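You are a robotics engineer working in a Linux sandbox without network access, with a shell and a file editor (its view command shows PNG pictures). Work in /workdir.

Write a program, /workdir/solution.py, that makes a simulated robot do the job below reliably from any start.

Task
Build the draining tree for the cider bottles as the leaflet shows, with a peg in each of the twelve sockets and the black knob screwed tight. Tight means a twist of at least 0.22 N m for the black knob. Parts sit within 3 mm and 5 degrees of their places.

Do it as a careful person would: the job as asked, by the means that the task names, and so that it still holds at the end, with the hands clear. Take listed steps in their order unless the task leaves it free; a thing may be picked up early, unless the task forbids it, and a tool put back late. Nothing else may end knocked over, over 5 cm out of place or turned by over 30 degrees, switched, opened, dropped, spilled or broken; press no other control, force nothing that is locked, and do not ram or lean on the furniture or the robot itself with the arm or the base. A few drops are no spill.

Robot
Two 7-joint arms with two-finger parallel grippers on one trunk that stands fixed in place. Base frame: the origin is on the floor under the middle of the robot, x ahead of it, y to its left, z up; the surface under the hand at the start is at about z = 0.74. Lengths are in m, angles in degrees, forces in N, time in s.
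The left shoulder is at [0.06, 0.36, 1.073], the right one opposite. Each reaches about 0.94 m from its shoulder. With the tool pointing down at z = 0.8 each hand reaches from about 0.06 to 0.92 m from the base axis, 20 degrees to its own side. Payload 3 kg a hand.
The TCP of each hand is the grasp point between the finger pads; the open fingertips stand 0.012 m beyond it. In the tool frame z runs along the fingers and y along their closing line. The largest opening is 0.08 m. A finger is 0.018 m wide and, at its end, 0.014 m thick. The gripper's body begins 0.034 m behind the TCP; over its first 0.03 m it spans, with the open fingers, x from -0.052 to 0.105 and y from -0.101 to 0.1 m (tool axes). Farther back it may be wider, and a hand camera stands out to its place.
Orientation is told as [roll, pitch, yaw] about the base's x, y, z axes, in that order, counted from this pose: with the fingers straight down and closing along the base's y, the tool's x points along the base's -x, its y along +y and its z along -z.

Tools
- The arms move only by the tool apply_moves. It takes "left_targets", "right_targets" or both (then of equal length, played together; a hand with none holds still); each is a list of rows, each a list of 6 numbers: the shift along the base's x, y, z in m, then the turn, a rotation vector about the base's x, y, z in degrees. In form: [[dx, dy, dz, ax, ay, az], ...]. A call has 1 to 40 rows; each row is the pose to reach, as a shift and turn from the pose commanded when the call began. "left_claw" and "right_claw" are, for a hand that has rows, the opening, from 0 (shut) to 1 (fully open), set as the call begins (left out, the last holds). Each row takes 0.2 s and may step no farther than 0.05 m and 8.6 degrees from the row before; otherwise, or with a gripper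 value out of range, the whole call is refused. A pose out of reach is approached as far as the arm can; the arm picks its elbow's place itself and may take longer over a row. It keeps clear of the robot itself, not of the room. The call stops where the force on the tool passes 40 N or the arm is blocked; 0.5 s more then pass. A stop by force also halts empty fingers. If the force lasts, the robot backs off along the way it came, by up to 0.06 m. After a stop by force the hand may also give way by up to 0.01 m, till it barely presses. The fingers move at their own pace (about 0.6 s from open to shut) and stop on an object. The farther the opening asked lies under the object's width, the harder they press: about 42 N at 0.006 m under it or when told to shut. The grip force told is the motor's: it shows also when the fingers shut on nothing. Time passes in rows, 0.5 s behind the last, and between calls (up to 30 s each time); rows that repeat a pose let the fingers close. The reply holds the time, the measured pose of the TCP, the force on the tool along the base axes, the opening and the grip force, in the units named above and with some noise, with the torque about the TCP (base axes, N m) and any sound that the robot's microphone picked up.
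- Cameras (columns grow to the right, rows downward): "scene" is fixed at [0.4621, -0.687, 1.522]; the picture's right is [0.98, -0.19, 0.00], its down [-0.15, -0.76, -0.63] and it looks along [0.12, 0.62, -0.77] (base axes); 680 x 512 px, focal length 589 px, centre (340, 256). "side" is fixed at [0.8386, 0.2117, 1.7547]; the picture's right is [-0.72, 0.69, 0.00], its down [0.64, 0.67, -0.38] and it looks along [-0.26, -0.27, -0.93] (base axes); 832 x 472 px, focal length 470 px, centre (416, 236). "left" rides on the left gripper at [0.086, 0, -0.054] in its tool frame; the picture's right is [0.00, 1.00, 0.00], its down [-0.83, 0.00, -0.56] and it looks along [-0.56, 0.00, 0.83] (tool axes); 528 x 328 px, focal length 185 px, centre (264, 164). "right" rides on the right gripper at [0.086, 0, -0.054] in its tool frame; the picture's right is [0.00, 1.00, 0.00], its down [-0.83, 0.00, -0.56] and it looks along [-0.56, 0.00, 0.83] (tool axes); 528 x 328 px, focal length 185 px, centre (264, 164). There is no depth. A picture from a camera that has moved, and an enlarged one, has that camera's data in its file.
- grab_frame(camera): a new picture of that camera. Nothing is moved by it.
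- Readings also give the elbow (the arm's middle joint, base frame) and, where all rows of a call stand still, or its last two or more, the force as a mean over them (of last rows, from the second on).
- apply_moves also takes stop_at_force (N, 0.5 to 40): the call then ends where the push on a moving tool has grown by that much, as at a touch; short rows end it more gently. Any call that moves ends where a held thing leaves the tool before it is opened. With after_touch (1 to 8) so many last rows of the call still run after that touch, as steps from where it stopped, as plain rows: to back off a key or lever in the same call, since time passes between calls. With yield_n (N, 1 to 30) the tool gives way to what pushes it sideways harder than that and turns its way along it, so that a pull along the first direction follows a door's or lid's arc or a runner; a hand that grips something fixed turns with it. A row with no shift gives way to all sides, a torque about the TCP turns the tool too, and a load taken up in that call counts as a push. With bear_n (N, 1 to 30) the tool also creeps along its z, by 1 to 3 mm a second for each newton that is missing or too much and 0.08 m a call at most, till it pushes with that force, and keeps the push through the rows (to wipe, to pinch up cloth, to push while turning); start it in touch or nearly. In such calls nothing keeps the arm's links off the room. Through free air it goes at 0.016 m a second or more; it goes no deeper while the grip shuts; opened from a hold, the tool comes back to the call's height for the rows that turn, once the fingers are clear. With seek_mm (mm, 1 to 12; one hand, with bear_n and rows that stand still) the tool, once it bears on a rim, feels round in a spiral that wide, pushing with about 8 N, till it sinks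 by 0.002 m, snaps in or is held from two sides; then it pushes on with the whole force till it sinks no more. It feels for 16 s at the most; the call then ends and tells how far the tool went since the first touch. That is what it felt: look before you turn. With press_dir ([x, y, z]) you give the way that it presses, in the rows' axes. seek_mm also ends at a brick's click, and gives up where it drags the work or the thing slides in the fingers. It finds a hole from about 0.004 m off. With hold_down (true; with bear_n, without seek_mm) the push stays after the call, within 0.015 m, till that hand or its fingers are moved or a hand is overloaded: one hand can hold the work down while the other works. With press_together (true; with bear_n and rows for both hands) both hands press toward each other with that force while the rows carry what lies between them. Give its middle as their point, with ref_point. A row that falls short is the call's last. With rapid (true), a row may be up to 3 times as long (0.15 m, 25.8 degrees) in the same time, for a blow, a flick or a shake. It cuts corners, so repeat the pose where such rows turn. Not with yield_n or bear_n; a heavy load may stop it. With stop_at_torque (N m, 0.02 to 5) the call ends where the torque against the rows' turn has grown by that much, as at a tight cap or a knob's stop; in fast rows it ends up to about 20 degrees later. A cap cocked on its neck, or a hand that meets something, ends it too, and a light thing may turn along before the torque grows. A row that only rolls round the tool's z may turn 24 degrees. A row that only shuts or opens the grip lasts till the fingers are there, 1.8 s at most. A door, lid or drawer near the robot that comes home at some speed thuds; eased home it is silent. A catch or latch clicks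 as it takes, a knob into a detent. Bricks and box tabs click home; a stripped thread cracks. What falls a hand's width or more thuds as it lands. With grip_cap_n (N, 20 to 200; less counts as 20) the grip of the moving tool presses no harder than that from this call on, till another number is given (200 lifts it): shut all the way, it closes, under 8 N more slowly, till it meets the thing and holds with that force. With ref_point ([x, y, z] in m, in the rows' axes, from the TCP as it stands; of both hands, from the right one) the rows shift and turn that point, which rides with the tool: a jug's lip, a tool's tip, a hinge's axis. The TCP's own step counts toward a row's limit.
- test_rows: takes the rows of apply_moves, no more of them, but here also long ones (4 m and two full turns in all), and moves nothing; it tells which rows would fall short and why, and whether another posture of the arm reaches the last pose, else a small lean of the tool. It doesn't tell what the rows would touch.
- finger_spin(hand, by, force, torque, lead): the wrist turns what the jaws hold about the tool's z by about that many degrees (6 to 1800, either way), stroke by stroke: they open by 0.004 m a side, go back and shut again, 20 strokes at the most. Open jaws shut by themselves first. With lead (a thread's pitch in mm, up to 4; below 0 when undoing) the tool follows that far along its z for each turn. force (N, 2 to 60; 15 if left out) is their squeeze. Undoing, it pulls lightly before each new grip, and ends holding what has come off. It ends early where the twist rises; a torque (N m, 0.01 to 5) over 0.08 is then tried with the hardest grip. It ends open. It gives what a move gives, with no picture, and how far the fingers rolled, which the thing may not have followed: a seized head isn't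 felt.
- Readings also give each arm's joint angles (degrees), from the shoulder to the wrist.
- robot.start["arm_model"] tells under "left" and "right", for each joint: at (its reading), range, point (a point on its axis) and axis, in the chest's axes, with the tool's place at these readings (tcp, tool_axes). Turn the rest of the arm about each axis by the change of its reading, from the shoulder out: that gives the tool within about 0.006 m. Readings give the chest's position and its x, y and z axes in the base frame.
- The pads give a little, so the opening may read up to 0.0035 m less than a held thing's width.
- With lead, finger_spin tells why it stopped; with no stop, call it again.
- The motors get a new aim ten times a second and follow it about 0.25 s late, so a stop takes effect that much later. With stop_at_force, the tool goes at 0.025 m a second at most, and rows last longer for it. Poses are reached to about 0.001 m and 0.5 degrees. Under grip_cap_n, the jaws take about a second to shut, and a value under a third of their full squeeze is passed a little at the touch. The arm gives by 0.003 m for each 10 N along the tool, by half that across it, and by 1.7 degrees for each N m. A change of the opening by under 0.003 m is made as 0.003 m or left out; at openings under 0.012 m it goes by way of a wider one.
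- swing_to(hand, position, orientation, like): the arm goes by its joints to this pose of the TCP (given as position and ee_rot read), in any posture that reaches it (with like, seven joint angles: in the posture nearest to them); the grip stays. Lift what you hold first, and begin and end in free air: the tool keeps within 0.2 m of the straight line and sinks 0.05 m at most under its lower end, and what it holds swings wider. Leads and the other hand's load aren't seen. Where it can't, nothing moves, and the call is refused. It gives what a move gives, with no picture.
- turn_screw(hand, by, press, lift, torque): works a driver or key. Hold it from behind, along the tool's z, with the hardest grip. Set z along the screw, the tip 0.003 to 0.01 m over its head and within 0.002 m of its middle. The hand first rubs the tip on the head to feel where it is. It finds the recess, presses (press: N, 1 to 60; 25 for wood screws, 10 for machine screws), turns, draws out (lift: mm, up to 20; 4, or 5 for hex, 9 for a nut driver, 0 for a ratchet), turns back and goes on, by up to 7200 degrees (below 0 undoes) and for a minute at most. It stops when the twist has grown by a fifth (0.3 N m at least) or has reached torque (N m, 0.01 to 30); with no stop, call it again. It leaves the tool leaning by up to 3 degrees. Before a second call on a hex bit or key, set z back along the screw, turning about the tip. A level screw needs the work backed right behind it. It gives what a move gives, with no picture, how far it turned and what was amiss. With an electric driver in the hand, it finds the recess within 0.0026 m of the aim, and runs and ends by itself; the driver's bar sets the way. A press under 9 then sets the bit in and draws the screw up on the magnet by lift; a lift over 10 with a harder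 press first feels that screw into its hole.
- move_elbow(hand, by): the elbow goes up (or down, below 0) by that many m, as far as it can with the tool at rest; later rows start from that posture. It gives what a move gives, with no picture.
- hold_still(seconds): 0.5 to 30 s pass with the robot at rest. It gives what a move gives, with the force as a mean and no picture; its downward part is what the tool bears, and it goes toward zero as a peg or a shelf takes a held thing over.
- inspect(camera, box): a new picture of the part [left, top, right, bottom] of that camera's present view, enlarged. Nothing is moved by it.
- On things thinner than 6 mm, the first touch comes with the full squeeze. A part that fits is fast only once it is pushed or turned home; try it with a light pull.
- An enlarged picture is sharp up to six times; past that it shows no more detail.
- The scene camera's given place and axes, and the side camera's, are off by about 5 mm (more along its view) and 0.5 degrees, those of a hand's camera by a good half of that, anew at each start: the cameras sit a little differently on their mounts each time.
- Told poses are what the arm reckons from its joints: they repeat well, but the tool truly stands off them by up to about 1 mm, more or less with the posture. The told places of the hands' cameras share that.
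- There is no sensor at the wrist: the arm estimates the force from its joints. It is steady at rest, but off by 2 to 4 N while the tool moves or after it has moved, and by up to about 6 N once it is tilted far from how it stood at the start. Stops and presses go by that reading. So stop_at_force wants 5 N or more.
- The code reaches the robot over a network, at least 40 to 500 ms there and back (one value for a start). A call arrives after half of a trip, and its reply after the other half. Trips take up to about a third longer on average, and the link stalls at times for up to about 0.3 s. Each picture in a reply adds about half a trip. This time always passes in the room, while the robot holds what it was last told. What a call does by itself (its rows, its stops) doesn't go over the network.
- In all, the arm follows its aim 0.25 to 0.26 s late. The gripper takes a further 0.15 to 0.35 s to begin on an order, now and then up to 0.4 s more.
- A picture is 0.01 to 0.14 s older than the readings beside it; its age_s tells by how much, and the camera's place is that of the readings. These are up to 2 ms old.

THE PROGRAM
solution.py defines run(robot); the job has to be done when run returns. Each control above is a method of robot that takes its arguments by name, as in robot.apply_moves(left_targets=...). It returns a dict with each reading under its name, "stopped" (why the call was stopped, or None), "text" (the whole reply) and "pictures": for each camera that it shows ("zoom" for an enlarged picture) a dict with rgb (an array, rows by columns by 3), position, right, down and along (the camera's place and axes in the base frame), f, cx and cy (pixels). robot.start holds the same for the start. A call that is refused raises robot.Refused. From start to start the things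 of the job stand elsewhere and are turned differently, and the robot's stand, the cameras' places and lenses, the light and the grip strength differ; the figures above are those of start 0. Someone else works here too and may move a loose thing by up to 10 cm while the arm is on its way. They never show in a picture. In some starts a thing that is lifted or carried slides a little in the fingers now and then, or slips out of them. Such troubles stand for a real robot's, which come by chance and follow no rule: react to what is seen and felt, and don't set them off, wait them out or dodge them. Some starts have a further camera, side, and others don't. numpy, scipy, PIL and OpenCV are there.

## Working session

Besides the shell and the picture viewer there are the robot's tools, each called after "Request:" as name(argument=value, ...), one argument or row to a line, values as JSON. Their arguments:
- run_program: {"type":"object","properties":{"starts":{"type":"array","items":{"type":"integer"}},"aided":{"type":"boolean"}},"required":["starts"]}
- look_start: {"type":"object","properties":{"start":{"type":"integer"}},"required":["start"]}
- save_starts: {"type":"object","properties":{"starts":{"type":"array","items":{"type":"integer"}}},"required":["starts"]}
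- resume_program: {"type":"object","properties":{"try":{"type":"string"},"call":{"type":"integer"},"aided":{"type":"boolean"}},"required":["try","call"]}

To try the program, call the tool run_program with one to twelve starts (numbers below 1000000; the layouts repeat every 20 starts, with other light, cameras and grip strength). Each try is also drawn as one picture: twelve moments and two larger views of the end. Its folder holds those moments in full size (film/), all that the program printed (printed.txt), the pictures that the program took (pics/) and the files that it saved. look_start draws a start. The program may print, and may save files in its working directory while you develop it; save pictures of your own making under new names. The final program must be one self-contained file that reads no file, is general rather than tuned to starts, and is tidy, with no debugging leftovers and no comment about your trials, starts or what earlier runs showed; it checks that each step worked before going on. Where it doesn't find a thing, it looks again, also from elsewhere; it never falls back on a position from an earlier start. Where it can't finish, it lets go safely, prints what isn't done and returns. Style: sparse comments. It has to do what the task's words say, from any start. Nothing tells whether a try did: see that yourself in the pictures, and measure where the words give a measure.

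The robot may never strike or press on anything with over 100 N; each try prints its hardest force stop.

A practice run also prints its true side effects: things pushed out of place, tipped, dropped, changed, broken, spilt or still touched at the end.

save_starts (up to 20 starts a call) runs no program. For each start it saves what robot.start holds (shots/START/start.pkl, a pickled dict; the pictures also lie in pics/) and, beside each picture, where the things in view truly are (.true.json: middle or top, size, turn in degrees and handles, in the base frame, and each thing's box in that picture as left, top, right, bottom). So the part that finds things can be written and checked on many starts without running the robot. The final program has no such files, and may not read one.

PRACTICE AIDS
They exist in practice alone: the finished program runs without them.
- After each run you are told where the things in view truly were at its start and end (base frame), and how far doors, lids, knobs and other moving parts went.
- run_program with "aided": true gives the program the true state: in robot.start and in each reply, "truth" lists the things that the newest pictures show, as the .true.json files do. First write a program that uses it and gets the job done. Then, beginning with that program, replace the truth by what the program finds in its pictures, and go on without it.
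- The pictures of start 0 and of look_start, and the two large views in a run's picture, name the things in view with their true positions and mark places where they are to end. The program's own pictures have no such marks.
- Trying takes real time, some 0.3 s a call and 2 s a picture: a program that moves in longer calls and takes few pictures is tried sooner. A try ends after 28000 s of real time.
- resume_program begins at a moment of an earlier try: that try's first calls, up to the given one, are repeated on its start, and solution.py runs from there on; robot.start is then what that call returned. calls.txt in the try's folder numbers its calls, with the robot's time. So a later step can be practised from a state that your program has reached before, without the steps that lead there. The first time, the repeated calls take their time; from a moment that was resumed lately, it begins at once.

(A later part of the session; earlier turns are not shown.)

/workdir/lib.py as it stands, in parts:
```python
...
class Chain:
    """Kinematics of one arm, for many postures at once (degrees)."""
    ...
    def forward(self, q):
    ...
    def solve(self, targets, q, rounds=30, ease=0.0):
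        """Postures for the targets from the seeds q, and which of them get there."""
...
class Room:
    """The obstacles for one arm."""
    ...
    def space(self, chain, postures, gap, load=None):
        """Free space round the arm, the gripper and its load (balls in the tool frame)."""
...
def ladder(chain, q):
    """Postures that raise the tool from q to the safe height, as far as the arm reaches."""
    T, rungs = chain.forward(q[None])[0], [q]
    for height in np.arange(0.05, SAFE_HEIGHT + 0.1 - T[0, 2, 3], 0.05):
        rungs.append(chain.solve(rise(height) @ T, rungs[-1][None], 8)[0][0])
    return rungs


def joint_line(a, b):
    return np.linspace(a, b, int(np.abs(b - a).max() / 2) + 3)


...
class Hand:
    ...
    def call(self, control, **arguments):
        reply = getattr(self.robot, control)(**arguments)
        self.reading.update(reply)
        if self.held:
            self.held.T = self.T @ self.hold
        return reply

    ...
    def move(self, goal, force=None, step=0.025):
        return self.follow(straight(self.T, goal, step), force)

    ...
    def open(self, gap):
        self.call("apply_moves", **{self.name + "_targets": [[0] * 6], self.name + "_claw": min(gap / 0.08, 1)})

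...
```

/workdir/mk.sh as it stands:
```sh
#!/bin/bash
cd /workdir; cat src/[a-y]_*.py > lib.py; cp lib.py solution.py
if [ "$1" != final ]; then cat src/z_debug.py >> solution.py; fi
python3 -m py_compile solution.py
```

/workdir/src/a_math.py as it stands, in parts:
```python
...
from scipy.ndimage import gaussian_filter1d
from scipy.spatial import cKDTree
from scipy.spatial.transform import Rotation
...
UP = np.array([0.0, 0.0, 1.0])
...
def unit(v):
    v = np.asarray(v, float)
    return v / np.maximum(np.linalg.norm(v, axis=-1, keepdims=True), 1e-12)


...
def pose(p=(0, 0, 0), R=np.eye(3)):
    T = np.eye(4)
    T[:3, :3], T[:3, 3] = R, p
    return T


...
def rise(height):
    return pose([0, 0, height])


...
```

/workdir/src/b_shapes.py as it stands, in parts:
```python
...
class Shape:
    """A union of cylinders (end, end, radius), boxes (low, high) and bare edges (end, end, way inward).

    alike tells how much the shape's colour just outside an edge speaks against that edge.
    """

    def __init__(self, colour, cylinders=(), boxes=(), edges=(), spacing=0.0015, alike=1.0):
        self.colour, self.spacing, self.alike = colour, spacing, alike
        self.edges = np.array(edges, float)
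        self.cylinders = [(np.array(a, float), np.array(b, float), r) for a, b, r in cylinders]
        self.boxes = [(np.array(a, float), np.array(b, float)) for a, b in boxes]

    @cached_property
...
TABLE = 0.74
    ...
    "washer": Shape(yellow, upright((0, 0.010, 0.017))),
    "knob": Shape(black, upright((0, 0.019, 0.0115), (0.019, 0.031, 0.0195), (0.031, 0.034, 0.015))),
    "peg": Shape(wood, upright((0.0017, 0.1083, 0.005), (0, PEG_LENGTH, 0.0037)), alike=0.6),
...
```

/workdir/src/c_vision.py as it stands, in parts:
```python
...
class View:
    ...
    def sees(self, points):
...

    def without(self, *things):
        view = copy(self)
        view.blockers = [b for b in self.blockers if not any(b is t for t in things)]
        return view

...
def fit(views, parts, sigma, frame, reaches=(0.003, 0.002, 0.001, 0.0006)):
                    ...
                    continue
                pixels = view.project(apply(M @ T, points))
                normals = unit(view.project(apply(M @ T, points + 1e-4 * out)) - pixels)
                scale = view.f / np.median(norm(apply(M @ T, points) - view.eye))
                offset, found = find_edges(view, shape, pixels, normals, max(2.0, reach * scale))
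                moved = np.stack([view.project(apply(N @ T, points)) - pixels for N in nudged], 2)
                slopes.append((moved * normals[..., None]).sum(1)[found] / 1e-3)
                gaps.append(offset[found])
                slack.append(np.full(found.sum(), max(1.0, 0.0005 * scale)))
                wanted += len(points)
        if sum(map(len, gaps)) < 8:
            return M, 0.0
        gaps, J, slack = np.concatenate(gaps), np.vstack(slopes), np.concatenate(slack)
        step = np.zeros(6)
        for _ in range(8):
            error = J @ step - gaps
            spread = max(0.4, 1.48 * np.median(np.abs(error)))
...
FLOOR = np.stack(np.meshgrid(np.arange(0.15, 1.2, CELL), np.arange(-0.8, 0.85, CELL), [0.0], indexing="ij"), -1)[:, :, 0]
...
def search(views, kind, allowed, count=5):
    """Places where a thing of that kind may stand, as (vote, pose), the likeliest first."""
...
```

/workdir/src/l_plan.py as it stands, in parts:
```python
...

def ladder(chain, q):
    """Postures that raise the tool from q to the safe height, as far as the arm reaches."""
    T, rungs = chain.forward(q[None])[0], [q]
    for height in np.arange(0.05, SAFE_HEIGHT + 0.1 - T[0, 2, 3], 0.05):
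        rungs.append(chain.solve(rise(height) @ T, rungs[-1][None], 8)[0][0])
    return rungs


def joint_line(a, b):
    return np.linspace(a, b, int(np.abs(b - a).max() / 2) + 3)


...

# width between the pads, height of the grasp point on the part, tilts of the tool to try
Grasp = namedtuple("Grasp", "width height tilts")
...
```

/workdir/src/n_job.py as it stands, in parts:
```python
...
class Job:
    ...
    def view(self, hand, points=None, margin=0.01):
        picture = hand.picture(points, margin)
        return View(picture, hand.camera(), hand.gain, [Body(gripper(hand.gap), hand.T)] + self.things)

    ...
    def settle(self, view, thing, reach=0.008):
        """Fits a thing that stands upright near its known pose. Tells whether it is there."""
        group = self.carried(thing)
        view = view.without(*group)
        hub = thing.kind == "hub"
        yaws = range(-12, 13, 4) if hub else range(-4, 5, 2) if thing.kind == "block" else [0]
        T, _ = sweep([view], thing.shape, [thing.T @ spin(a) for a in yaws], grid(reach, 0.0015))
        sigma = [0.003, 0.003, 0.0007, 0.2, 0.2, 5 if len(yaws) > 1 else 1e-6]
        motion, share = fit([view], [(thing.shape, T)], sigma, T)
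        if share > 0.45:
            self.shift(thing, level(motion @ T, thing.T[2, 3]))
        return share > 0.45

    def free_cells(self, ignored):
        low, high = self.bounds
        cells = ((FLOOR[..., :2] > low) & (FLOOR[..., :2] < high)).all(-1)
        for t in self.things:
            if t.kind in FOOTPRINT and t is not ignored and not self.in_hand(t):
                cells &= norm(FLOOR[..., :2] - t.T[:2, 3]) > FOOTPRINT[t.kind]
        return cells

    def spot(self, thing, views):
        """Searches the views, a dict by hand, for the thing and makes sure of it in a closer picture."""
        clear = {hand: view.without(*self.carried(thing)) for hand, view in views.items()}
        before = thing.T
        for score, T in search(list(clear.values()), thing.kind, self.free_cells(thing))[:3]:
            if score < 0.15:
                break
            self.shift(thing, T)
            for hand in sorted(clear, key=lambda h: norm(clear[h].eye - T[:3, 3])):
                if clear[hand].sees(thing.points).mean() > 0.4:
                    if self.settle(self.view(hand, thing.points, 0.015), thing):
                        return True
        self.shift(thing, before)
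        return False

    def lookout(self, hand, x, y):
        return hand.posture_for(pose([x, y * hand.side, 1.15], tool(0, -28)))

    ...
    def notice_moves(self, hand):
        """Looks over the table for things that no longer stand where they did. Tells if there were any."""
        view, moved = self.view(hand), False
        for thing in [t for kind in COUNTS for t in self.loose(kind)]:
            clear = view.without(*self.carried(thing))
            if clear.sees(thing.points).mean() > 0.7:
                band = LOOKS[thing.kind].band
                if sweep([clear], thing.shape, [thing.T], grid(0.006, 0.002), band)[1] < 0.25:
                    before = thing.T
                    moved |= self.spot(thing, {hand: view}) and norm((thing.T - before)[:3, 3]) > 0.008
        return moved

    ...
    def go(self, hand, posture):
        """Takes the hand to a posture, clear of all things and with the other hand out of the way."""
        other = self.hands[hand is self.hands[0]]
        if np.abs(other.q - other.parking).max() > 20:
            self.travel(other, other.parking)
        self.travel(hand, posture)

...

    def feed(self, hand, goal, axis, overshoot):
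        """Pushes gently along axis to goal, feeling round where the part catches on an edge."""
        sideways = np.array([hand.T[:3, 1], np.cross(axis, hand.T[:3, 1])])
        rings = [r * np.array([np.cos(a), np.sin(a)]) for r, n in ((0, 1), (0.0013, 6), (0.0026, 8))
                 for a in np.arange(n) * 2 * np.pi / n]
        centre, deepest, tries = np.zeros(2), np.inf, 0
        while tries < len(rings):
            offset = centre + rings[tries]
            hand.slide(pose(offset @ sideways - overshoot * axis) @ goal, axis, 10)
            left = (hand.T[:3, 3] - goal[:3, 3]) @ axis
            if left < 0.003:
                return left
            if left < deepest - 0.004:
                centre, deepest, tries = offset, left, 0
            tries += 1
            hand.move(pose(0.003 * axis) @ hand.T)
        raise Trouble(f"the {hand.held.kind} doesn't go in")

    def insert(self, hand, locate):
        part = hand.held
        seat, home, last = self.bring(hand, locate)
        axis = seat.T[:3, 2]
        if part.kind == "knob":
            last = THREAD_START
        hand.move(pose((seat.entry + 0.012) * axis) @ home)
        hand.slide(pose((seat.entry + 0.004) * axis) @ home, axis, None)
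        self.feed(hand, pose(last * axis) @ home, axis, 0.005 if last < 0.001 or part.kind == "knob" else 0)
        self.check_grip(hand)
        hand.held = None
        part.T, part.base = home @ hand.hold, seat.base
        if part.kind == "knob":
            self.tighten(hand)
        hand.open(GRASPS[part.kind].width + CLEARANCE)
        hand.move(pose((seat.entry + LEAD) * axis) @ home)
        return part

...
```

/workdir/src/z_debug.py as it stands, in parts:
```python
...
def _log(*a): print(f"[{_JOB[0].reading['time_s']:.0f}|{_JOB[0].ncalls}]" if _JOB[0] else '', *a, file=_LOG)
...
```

View /tmp/a.png

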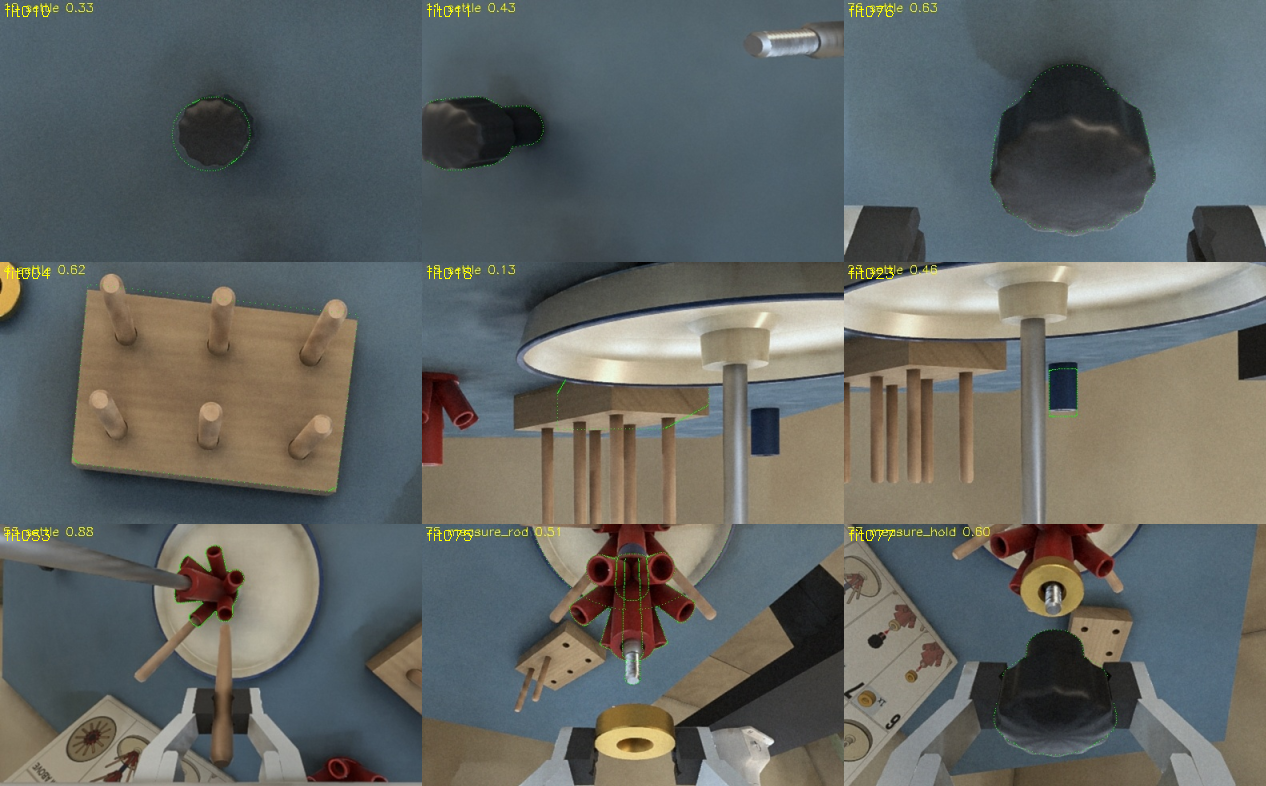

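```bash
cd /workdir && cat >> src/z_debug.py <<'E'
_route = route
def route(chain, room, start, goal, gap, load, rest):
    t = _time.process_time(); way = _route(chain, room, start, goal, gap, load, rest)
    if way is None or _time.process_time() - t > 2:
        _log(f"  route {None if way is None else len(way)} cpu {_time.process_time() - t:.1f}")
        _pickle.dump((chain.__dict__, room.balls, room.far_edge, start, goal, gap, load, rest), open(f'route{_JOB[0].ncalls}.pkl', 'wb'))
    return way
E
./mk.sh; export OMP_NUM_THREADS=1 OPENBLAS_NUM_THREADS=1; python3 mock.py 9 | tail -1; ls mk/9/*.pkl
cat > rt.py <<'E'
import sys,pickle
from lib import *
np.set_printoptions(precision=1,suppress=True,linewidth=200)
def load(f):
    c,balls,far,start,goal,gap,load,rest=pickle.load(open(f,'rb'))
    ch=Chain.__new__(Chain); ch.__dict__.update(c); return ch,Room([],far,balls),start,goal,gap,load,rest
if __name__=='__main__':
    ch,room,start,goal,gap,ld,rest=load(sys.argv[1])
    print(start,goal,ch.forward(np.array([start,goal]))[0][:,:3,3]*1000)
    for nm,q in(('start',start),('goal',goal)):
        for r in ladder(ch,q)[1:]: print(nm,room.space(ch,joint_line(q,r),gap,ld)*1000)
E
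python3 rt.py $(ls mk/9/route*.pkl | tail -1)
```

```text
9  hub spacer hub washer knob pegs [6, 5] stagger -0.1 t=475 [475|312] real 50 cpu 50
mk/9/route312.pkl
mk/9/things.pkl
[66.3 63.1 -4.3 48.8 -8.8 58.6 53.6] [ 34.5  -2.8  13.8 142.9 -60.6   5.2  -2.2] [[ 447.6  372.1  890.2]
 [ 375.6   82.1 1007.8]]
start [30. 30. 30. 30. 30.]
start [30. 30. 30. 30. 30. 30. 30. 30.]
start [30. 30. 30. 30. 30. 30. 30. 30. 30. 30. 30. 30. 30.]
start [30. 30. 30. 30. 30. 30. 30. 30. 30. 30. 30. 30. 30. 30. 30.]
start [30. 30. 30. 30. 30. 30. 30. 30. 30. 30. 30. 30. 30. 30. 30. 30.]
start [30. 30. 30. 30. 30. 30. 30. 30. 30. 30. 30. 30. 30. 30. 30. 30. 30.]
goal [25.4 27.8 30.  29.8 29.4 29.2 29.1 29.5 28.2 27.3 26.9 26.9 27.4 27.7 28.3 28.8]
goal [25.4 28.7 27.8 26.3 25.2 23.5 20.9 19.8 19.3 19.1 19.5 21.3 24.1 27.6 30.  30.  30.  30.  30.  30.  30. ]
goal [25.4 28.  25.  22.5 19.1 15.2 13.5 12.2 14.  18.7 24.1 29.4 30.  30.  30.  30.  30.  30.  30.  30.  30.  30.  30.  30. ]
goal [25.4 26.4 22.  18.5 11.9  9.   7.9 13.6 19.6 26.3 30.  30.  30.  30.  30.  30.  30.  30.  30.  30.  30.  30.  30.  30.  30.  30. ]
```

```bash
cd /workdir && python3 - <<'E'
import re
def sub(f,a,b,n=1):
    s=open(f).read(); assert s.count(a)>=1,(f,a); open(f,'w').write(s.replace(a,b) if n==0 else s.replace(a,b,n))
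def between(f,a,b,new):
    s=open(f).read(); i=s.index(a); j=s.index(b,i); open(f,'w').write(s[:i]+new+s[j:])
open('ed.py','w').write('''def sub(f,a,b,n=1):
    f='/workdir/'+f; s=open(f).read(); assert s.count(a)>=1,(f,a); open(f,'w').write(s.replace(a,b) if n==0 else s.replace(a,b,n))
def between(f,a,b,new):
    f='/workdir/'+f; s=open(f).read(); i=s.index(a); j=s.index(b,i) if b else len(s); open(f,'w').write(s[:i]+new+s[j:])
''')
sub('src/a_math.py','from scipy.spatial import cKDTree','from scipy.sparse.csgraph import dijkstra\nfrom scipy.spatial import cKDTree')
between('src/l_plan.py','def ladder(','def joint_line','''def ladder(chain, q, direction):
    """Postures that take the tool from q along direction, as far as the arm reaches."""
    T, rungs = chain.forward(q[None])[0], [q]
    for distance in (0.04, 0.09, 0.15, 0.22, 0.3):
        rungs.append(chain.solve(pose(distance * direction) @ T, rungs[-1][None], 8)[0][0])
    return rungs[1:]


''')
between('src/l_plan.py','def route(','# width between','''def route(chain, room, start, goal, gap, load, rest):
    """Postures that lead to goal along straight lines of the joints, clear of all things."""
    def passable(i, j, clearance):
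        if (i, j) not in spaces:
            spaces[i, j] = room.space(chain, joint_line(stops[i], stops[j]), gap, load).min()
        return spaces[i, j] > min(clearance, tight[i], tight[j])

    stops, spaces = [start, goal, rest], {}
    for q in (start, goal):
        rungs = ladder(chain, q, UP)
        stops += rungs + ladder(chain, q, -chain.forward(q[None])[0][0, :3, 2])[:3]
        stops += [np.append(r[:6], goal[6] if q is start else start[6]) for r in rungs[2::2]]
    scatter = np.random.default_rng(0).normal(0, 15, (16, 7))
    stops = np.clip(np.vstack([stops, np.linspace(start, goal, 16) * 0.7 + 0.3 * rest + scatter]), chain.low, chain.high)
    space = room.space(chain, stops, gap, load)
    tight = np.append(0.9 * space[:2] - 0.001, np.full(len(stops) - 2, np.inf))
    for clearance in (0.022, 0.014, 0.007):
        usable = np.append([True, True], space[2:] > clearance)
        costs = (np.abs(stops[:, None] - stops).max(2) + 40) * np.outer(usable, usable)
        while True:
            previous, way = dijkstra(costs, indices=0, return_predecessors=True)[1], [1]
            if previous[1] < 0:
                break
            while way[0] != 0:
                way.insert(0, previous[way[0]])
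            blocked = next((leg for leg in zip(way, way[1:]) if not passable(*leg, clearance)), None)
            if blocked is None:
                return stops[way[1:]]
            costs[blocked] = 0
    return None


''')
sub('src/b_shapes.py','(0.019, 0.031, 0.0195), (0.031, 0.034, 0.015))),','(0.019, 0.031, 0.0187), (0.031, 0.034, 0.015)), rough=0.0011),')
sub('src/b_shapes.py','alike=1.0):\n        self.colour, self.spacing, self.alike = colour, spacing, alike','alike=1.0, rough=0.0005):\n        self.colour, self.spacing, self.alike, self.rough = colour, spacing, alike, rough')
sub('src/b_shapes.py',"speaks against that edge.\n","speaks against that edge,\n    rough how far the true edge may lie from the shape's.\n")
sub('src/c_vision.py','max(1.0, 0.0005 * scale)','max(1.0, shape.rough * scale)')
sub('src/c_vision.py','''    def without(self''','''    def overlooks(self, points):
        """Whether the camera looks down on the points steeply enough to tell their place."""
        return unit(self.eye - points)[..., 2] > 0.45

    def without(self''')
f='src/n_job.py'
sub(f,'sigma = [0.003, 0.003, 0.0007, 0.2, 0.2, 5','sigma = [0.003, 0.003, 1e-6, 0.2, 0.2, 5')
sub(f,'''        for score, T in search(list(clear.values()), thing.kind, self.free_cells(thing))[:3]:''','''        cells = self.free_cells(thing) & np.any([view.overlooks(FLOOR + TABLE * UP) for view in views.values()], 0)
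        for score, T in search(list(clear.values()), thing.kind, cells)[:3]:''')
sub(f,'if clear.sees(thing.points).mean() > 0.7:','if clear.overlooks(thing.T[:3, 3]) and clear.sees(thing.points).mean() > 0.7:')
sub(f,'def feed(self, hand, goal, axis, overshoot):','def feed(self, hand, goal, axis, overshoot, tolerance):')
sub(f,'if left < 0.003:','if left < tolerance:')
sub(f,'''        self.feed(hand, pose(last * axis) @ home, axis, 0.005 if last < 0.001 or part.kind == "knob" else 0)''','''        overshoot = 0.006 if last < 0.001 or part.kind == "knob" else 0
        self.feed(hand, pose(last * axis) @ home, axis, overshoot, max(0.003, min(0.012, seat.entry - last - 0.023)) if part.kind != "peg" else 0.012)''')
E
cat >> src/z_debug.py <<'E'
_install = Job.install
def _jinstall(self, kind, locate):
    try: return _install(self, kind, locate)
    except Trouble as e:
        _log('GATHER', kind, e)
        for h in self.hands:
            _log('  hand', h.name, h.gap, h.T[:3, 3] * 1000, h.held and h.held.kind)
            if np.abs(h.q - h.parking).max() > 20:
                self.view(h); h.move(rise(0.04) @ h.T, 15)
                if h.held: raise
        for t in self.things:
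            if t.kind == kind and t.base is None and t.T[2, 3] > 0.7405: self.things.remove(t); lost = t; break
        else: raise
        for h in self.hands:
            self.go(h, self.lookout(h, 0.55, 0.2)); self.view(h); r = h.call('grab_frame', camera='scene')
            _log('  truth', [(t['name'][:5], np.round(t['centre'], 3).tolist(), np.round(t['size'], 3).tolist()) for t in r.get('truth', []) if t['centre'][2] < 0.795])
        self.things.append(lost); lost.base = self.dish; lost.T = rise(-1)
        return self.hands[0], lost
Job.install = _jinstall
E
./mk.sh; export OMP_NUM_THREADS=1 OPENBLAS_NUM_THREADS=1; python3 - <<'E'
from rt import *
import time
a=load('mk/9/route312.pkl'); t=time.time(); print(route(*a),time.time()-t)
E
python3 mock.py 9 2 & python3 mock.py 1 6; wait; python3 -c "
import json;print(json.load(open('shots/0/pics/000_scene.true.json'))[:2] if 1 else 0)" 2>&1 | cut -c1-600
```

```text
[[ 44.1  -0.9  36.3 126.2 -42.3  33.   -7.5]
 [ 34.5  -2.8  13.8 142.9 -60.6   5.2  -2.2]] 0.1607201099395752
9  hub spacer hub washer knob pegs [6, 6] stagger -0.1 t=481 [481|317] real 56 cpu 56
2  hub spacer hub washer knob pegs [6, 6] stagger -0.1 t=485 [485|319] real 68 cpu 123
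1  hub spacer hub washer knob pegs [6, 6] stagger -0.1 t=498 [498|326] real 73 cpu 72
6  hub spacer hub washer knob pegs [6, 6] stagger -0.2 t=477 [477|311] real 73 cpu 144
Traceback (most recent call last):
  File "<string>", line 2, in <module>
    import json;print(json.load(open('shots/0/pics/000_scene.true.json'))[:2] if 1 else 0)
                      ~~~~~~~~~~~~~~~~~~~~~~~~~~~~~~~~~~~~~~~~~~~~~~~~~~~^^^^
KeyError: slice(None, 2, None)
```

```bash
cd /workdir && python3 -c "
import json;d=json.load(open('shots/0/pics/000_scene.true.json'));print(d.keys()); print(str(d)[:900])"
```

```text
dict_keys(['time_s', 'things'])
{'time_s': 0.0, 'things': [{'name': 'enamel drip dish', 'centre': [0.602, -0.02, 0.856], 'size': [0.222, 0.222, 0.232], 'yaw': -72.0, 'tilt': 0, 'foot_top_z': [0.74, 0.972], 'box': [283, 129, 411, 281]}, {'name': 'six-socket hub', 'centre': [0.75, 0.197, 0.773], 'size': [0.086, 0.077, 0.066], 'yaw': 104.0, 'tilt': 0, 'foot_top_z': [0.74, 0.806], 'box': [377, 115, 420, 153]}, {'name': 'tree peg', 'centre': [0.598, 0.29, 0.799], 'size': [0.01, 0.01, 0.11], 'yaw': -111.0, 'tilt': 0, 'foot_top_z': [0.744, 0.854], 'box': [312, 77, 318, 115]}, {'name': 'tree peg', 'centre': [0.581, 0.245, 0.799], 'size': [0.01, 0.01, 0.11], 'yaw': -111.0, 'tilt': 0, 'foot_top_z': [0.744, 0.854], 'box': [307, 92, 313, 130]}, {'name': 'tree peg', 'centre': [0.564, 0.2, 0.799], 'size': [0.01, 0.01, 0.11], 'yaw': -111.0, 'tilt': 0, 'foot_top_z': [0.744, 0.854], 'box': [301, 107, 308, 146]}, {'name': 'tree peg', 'c
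```

Request:
run_program(
  starts=[11,12,13,14,15,16],
  aided=true,
)

```text
start 11: the program ran to its end; ended at 635 s after 319 calls; force stops 0; side effects: none; picture: runs/016_start11/film.png
truly, at the start (base frame, m): enamel drip dish middle [0.75, 0.006, 0.856], turned 97.0 degrees; six-socket hub middle [0.786, 0.245, 0.773], turned 136.0 degrees; tree peg middle [0.511, 0.293, 0.799], turned -101.0 degrees; tree peg middle [0.502, 0.246, 0.799], turned -101.0 degrees; tree peg middle [0.492, 0.199, 0.799], turned -101.0 degrees; tree peg middle [0.558, 0.284, 0.799], turned -101.0 degrees; tree peg middle [0.549, 0.237, 0.799], turned -101.0 degrees; tree peg middle [0.539, 0.19, 0.799], turned -101.0 degrees; six-socket hub middle [0.822, -0.233, 0.773], turned 135.0 degrees; tree peg middle [0.553, -0.173, 0.799], turned -119.0 degrees; tree peg middle [0.53, -0.215, 0.799], turned -119.0 degrees; tree peg middle [0.507, -0.257, 0.799], turned -119.0 degrees; tree peg middle [0.595, -0.196, 0.799], turned -119.0 degrees; tree peg middle [0.572, -0.238, 0.799], turned -119.0 degrees; tree peg middle [0.549, -0.28, 0.799], turned -119.0 degrees; blue spacer middle [0.579, 0.007, 0.762], turned 50.0 degrees
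truly, at the end (base frame, m): enamel drip dish middle [0.75, 0.006, 0.856], turned 97.0 degrees; six-socket hub middle [0.75, 0.007, 0.914], turned 113.0 degrees; tree peg middle [0.798, 0.028, 0.824], turned -106.0 degrees; tree peg middle [0.729, 0.055, 0.935], turned -26.0 degrees; tree peg middle [0.698, 0.013, 0.935], turned -137.0 degrees; tree peg middle [0.755, 0.058, 0.824], turned -101.0 degrees; tree peg middle [0.703, -0.016, 0.824], turned -24.0 degrees; tree peg middle [0.781, 0.049, 0.935], turned -109.0 degrees; six-socket hub middle [0.75, 0.006, 0.803], turned 145.0 degrees; tree peg middle [0.719, -0.035, 0.935], turned -121.0 degrees; tree peg middle [0.771, -0.041, 0.935], turned -131.0 degrees; tree peg middle [0.794, -0.024, 0.824], turned -107.0 degrees; tree peg middle [0.802, 0.001, 0.935], turned 133.0 degrees; tree peg middle [0.708, 0.037, 0.824], turned -50.0 degrees; tree peg middle [0.746, -0.046, 0.824], turned -96.0 degrees; blue spacer middle [0.749, 0.006, 0.858], turned 5.0 degrees

start 12: the program ran to its end; ended at 384 s after 237 calls; force stops 0; side effects: bt knob is still touched; picture: runs/016_start12/film.png
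truly, at the start (base frame, m): enamel drip dish middle [0.668, 0.006, 0.856], turned -77.0 degrees; six-socket hub middle [0.766, 0.224, 0.773], turned -7.0 degrees; tree peg middle [0.568, 0.282, 0.799], turned -90.0 degrees; tree peg middle [0.567, 0.234, 0.799], turned -90.0 degrees; tree peg middle [0.567, 0.186, 0.799], turned -90.0 degrees; tree peg middle [0.616, 0.282, 0.799], turned -90.0 degrees; tree peg middle [0.615, 0.234, 0.799], turned -90.0 degrees; tree peg middle [0.615, 0.186, 0.799], turned -90.0 degrees; six-socket hub middle [0.891, -0.266, 0.773], turned 11.0 degrees; tree peg middle [0.606, -0.176, 0.799], turned -81.0 degrees; tree peg middle [0.614, -0.223, 0.799], turned -81.0 degrees; tree peg middle [0.621, -0.27, 0.799], turned -81.0 degrees; tree peg middle [0.653, -0.168, 0.799], turned -81.0 degrees; tree peg middle [0.661, -0.215, 0.799], turned -81.0 degrees; tree peg middle [0.669, -0.263, 0.799], turned -81.0 degrees; blue spacer middle [0.499, 0.229, 0.762], turned -85.0 degrees
truly, at the end (base frame, m): enamel drip dish middle [0.668, 0.006, 0.856], turned -77.0 degrees; six-socket hub middle [0.668, 0.005, 0.914], turned -16.0 degrees; tree peg middle [0.719, 0.019, 0.824], turned -116.0 degrees; tree peg middle [0.682, 0.056, 0.824], turned -105.0 degrees; tree peg middle [0.567, 0.186, 0.799], turned -90.0 degrees; tree peg middle [0.616, 0.282, 0.799], turned -90.0 degrees; tree peg middle [0.615, 0.234, 0.799], turned -90.0 degrees; tree peg middle [0.618, -0.008, 0.824], turned -75.0 degrees; six-socket hub middle [0.668, 0.006, 0.803], turned 75.0 degrees; tree peg middle [0.705, -0.031, 0.824], turned -83.0 degrees; tree peg middle [0.631, 0.043, 0.824], turned 27.0 degrees; tree peg middle [0.621, -0.27, 0.799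], turned -81.0 degrees; tree peg middle [0.655, -0.045, 0.824], turned -48.0 degrees; tree peg middle [0.661, -0.215, 0.799], turned -81.0 degrees; tree peg middle [0.669, -0.263, 0.799], turned -81.0 degrees; blue spacer middle [0.667, 0.006, 0.858], turned -130.0 degrees
CRASH

start 13: the program ran to its end; ended at 307 s after 198 calls; force stops 0; side effects: bt knob is still touched; picture: runs/016_start13/film.png
truly, at the start (base frame, m): enamel drip dish middle [0.49, 0.119, 0.856], turned -84.0 degrees; six-socket hub middle [0.601, 0.361, 0.773], turned -170.0 degrees; tree peg middle [0.416, 0.472, 0.799], turned -59.0 degrees; tree peg middle [0.441, 0.431, 0.799], turned -59.0 degrees; tree peg middle [0.466, 0.39, 0.799], turned -59.0 degrees; tree peg middle [0.458, 0.497, 0.799], turned -59.0 degrees; tree peg middle [0.482, 0.456, 0.799], turned -59.0 degrees; tree peg middle [0.507, 0.414, 0.799], turned -59.0 degrees; six-socket hub middle [0.329, -0.066, 0.773], turned 179.0 degrees; tree peg middle [0.433, -0.077, 0.799], turned -99.0 degrees; tree peg middle [0.426, -0.125, 0.799], turned -99.0 degrees; tree peg middle [0.419, -0.172, 0.799], turned -99.0 degrees; tree peg middle [0.481, -0.085, 0.799], turned -99.0 degrees; tree peg middle [0.473, -0.132, 0.799], turned -99.0 degrees; tree peg middle [0.466, -0.18, 0.799], turned -99.0 degrees; blue spacer middle [0.619, 0.453, 0.762], turned -31.0 degrees
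truly, at the end (base frame, m): enamel drip dish middle [0.49, 0.119, 0.856], turned -84.0 degrees; six-socket hub middle [0.491, 0.119, 0.803], turned 177.0 degrees; tree peg middle [0.417, 0.472, 0.799], turned -59.0 degrees; tree peg middle [0.441, 0.43, 0.799], turned -59.0 degrees; tree peg middle [0.465, 0.389, 0.799], turned -59.0 degrees; tree peg middle [0.462, 0.075, 0.824], turned 169.0 degrees; tree peg middle [0.467, 0.166, 0.824], turned -60.0 degrees; tree peg middle [0.543, 0.116, 0.824], turned -42.0 degrees; six-socket hub middle [0.49, 0.12, 0.914], turned -152.0 degrees; tree peg middle [0.433, -0.077, 0.799], turned -99.0 degrees; tree peg middle [0.426, -0.125, 0.799], turned -99.0 degrees; tree peg middle [0.419, -0.172, 0.799], turned -99.0 degrees; tree peg middle [0.438, 0.121, 0.824], turned -117.0 degrees; tree peg middle [0.52, 0.163, 0.824], turned -31.0 degrees; tree peg middle [0.515, 0.072, 0.824], turned -46.0 degrees; blue spacer middle [0.49, 0.119, 0.858], turned -77.0 degrees
CRASH

start 14: the program ran to its end; ended at 629 s after 315 calls; force stops 0; side effects: none; picture: runs/016_start14/film.png
truly, at the start (base frame, m): enamel drip dish middle [0.562, 0.185, 0.856], turned -92.0 degrees; six-socket hub middle [0.758, 0.161, 0.773], turned 48.0 degrees; tree peg middle [0.541, 0.431, 0.799], turned -51.0 degrees; tree peg middle [0.571, 0.393, 0.799], turned -51.0 degrees; tree peg middle [0.601, 0.356, 0.799], turned -51.0 degrees; tree peg middle [0.579, 0.461, 0.799], turned -51.0 degrees; tree peg middle [0.609, 0.423, 0.799], turned -51.0 degrees; tree peg middle [0.639, 0.385, 0.799], turned -51.0 degrees; six-socket hub middle [0.747, -0.03, 0.773], turned -112.0 degrees; tree peg middle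 [0.499, -0.007, 0.799], turned -111.0 degrees; tree peg middle [0.481, -0.052, 0.799], turned -111.0 degrees; tree peg middle [0.464, -0.097, 0.799], turned -111.0 degrees; tree peg middle [0.543, -0.024, 0.799], turned -111.0 degrees; tree peg middle [0.526, -0.069, 0.799], turned -111.0 degrees; tree peg middle [0.509, -0.114, 0.799], turned -111.0 degrees; blue spacer middle [0.733, 0.553, 0.762], turned 51.0 degrees
truly, at the end (base frame, m): enamel drip dish middle [0.562, 0.185, 0.856], turned -92.0 degrees; six-socket hub middle [0.563, 0.185, 0.914], turned -2.0 degrees; tree peg middle [0.615, 0.183, 0.935], turned -124.0 degrees; tree peg middle [0.609, 0.161, 0.824], turned -22.0 degrees; tree peg middle [0.588, 0.139, 0.935], turned -112.0 degrees; tree peg middle [0.535, 0.14, 0.935], turned -171.0 degrees; tree peg middle [0.591, 0.23, 0.935], turned -31.0 degrees; tree peg middle [0.561, 0.238, 0.824], turned -22.0 degrees; six-socket hub middle [0.562, 0.185, 0.803], turned -149.0 degrees; tree peg middle [0.564, 0.133, 0.824], turned -108.0 degrees; tree peg middle [0.538, 0.232, 0.935], turned 10.0 degrees; tree peg middle [0.51, 0.187, 0.935], turned -92.0 degrees; tree peg middle [0.607, 0.213, 0.824], turned -61.0 degrees; tree peg middle [0.518, 0.158, 0.824], turned -61.0 degrees; tree peg middle [0.516, 0.21, 0.824], turned 14.0 degrees; blue spacer middle [0.562, 0.185, 0.858], turned 54.0 degrees

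start 15: the program ran to its end; ended at 298 s after 210 calls; force stops 0; side effects: bt knob is still touched; picture: runs/016_start15/film.png
truly, at the start (base frame, m): enamel drip dish middle [0.527, 0.006, 0.856], turned 39.0 degrees; six-socket hub middle [0.605, 0.236, 0.773], turned 69.0 degrees; tree peg middle [0.452, 0.347, 0.799], turned -102.0 degrees; tree peg middle [0.442, 0.3, 0.799], turned -102.0 degrees; tree peg middle [0.432, 0.254, 0.799], turned -102.0 degrees; tree peg middle [0.499, 0.337, 0.799], turned -102.0 degrees; tree peg middle [0.489, 0.29, 0.799], turned -102.0 degrees; tree peg middle [0.479, 0.243, 0.799], turned -102.0 degrees; six-socket hub middle [0.573, -0.46, 0.773], turned 152.0 degrees; tree peg middle [0.46, -0.262, 0.799], turned -69.0 degrees; tree peg middle [0.477, -0.307, 0.799], turned -69.0 degrees; tree peg middle [0.494, -0.351, 0.799], turned -69.0 degrees; tree peg middle [0.505, -0.245, 0.799], turned -69.0 degrees; tree peg middle [0.522, -0.289, 0.799], turned -69.0 degrees; tree peg middle [0.539, -0.334, 0.799], turned -69.0 degrees; blue spacer middle [0.651, 0.366, 0.762], turned -78.0 degrees
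truly, at the end (base frame, m): enamel drip dish middle [0.527, 0.006, 0.856], turned 39.0 degrees; six-socket hub middle [0.527, 0.006, 0.914], turned 28.0 degrees; tree peg middle [0.452, 0.347, 0.799], turned -102.0 degrees; tree peg middle [0.5, -0.039, 0.824], turned -120.0 degrees; tree peg middle [0.432, 0.254, 0.799], turned -102.0 degrees; tree peg middle [0.556, 0.05, 0.824], turned -102.0 degrees; tree peg middle [0.476, 0.008, 0.824], turned 89.0 degrees; tree peg middle [0.504, 0.052, 0.824], turned -67.0 degrees; six-socket hub middle [0.528, 0.006, 0.803], turned 178.0 degrees; tree peg middle [0.46, -0.262, 0.799], turned -69.0 degrees; tree peg middle [0.477, -0.307, 0.799], turned -69.0 degrees; tree peg middle [0.494, -0.351, 0.799], turned -69.0 degrees; tree peg middle [0.505, -0.245, 0.799], turned -69.0 degrees; tree peg middle [0.58, 0.003, 0.824], turned -134.0 degrees; tree peg middle [0.552, -0.041, 0.824], turned -129.0 degrees; blue spacer middle [0.528, 0.006, 0.858], turned -94.0 degrees
CRASH

start 16: the program ran to its end; ended at 699 s after 311 calls; force stops 0; side effects: none; picture: runs/016_start16/film.png
truly, at the start (base frame, m): enamel drip dish middle [0.568, 0.127, 0.856], turned -94.0 degrees; six-socket hub middle [0.714, 0.343, 0.773], turned -92.0 degrees; tree peg middle [0.571, 0.423, 0.799], turned -98.0 degrees; tree peg middle [0.564, 0.376, 0.799], turned -98.0 degrees; tree peg middle [0.557, 0.328, 0.799], turned -98.0 degrees; tree peg middle [0.618, 0.416, 0.799], turned -98.0 degrees; tree peg middle [0.611, 0.369, 0.799], turned -98.0 degrees; tree peg middle [0.604, 0.321, 0.799], turned -98.0 degrees; six-socket hub middle [0.605, -0.059, 0.773], turned 105.0 degrees; tree peg middle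 [0.388, -0.071, 0.799], turned -87.0 degrees; tree peg middle [0.391, -0.119, 0.799], turned -87.0 degrees; tree peg middle [0.393, -0.167, 0.799], turned -87.0 degrees; tree peg middle [0.436, -0.069, 0.799], turned -87.0 degrees; tree peg middle [0.438, -0.117, 0.799], turned -87.0 degrees; tree peg middle [0.441, -0.165, 0.799], turned -87.0 degrees; blue spacer middle [0.621, 0.516, 0.762], turned 170.0 degrees
truly, at the end (base frame, m): enamel drip dish middle [0.568, 0.127, 0.856], turned -94.0 degrees; six-socket hub middle [0.568, 0.128, 0.914], turned -110.0 degrees; tree peg middle [0.55, 0.078, 0.935], turned -131.0 degrees; tree peg middle [0.527, 0.095, 0.824], turned -178.0 degrees; tree peg middle [0.617, 0.108, 0.824], turned -135.0 degrees; tree peg middle [0.575, 0.075, 0.824], turned -149.0 degrees; tree peg middle [0.619, 0.137, 0.935], turned -100.0 degrees; tree peg middle [0.585, 0.177, 0.935], turned -112.0 degrees; six-socket hub middle [0.568, 0.127, 0.803], turned 98.0 degrees; tree peg middle [0.516, 0.118, 0.935], turned -150.0 degrees; tree peg middle [0.534, 0.168, 0.935], turned -3.0 degrees; tree peg middle [0.602, 0.088, 0.935], turned -123.0 degrees; tree peg middle [0.52, 0.147, 0.824], turned 56.0 degrees; tree peg middle [0.561, 0.179, 0.824], turned 61.0 degrees; tree peg middle [0.61, 0.159, 0.824], turned -50.0 degrees; blue spacer middle [0.568, 0.127, 0.858], turned 155.0 degrees
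```

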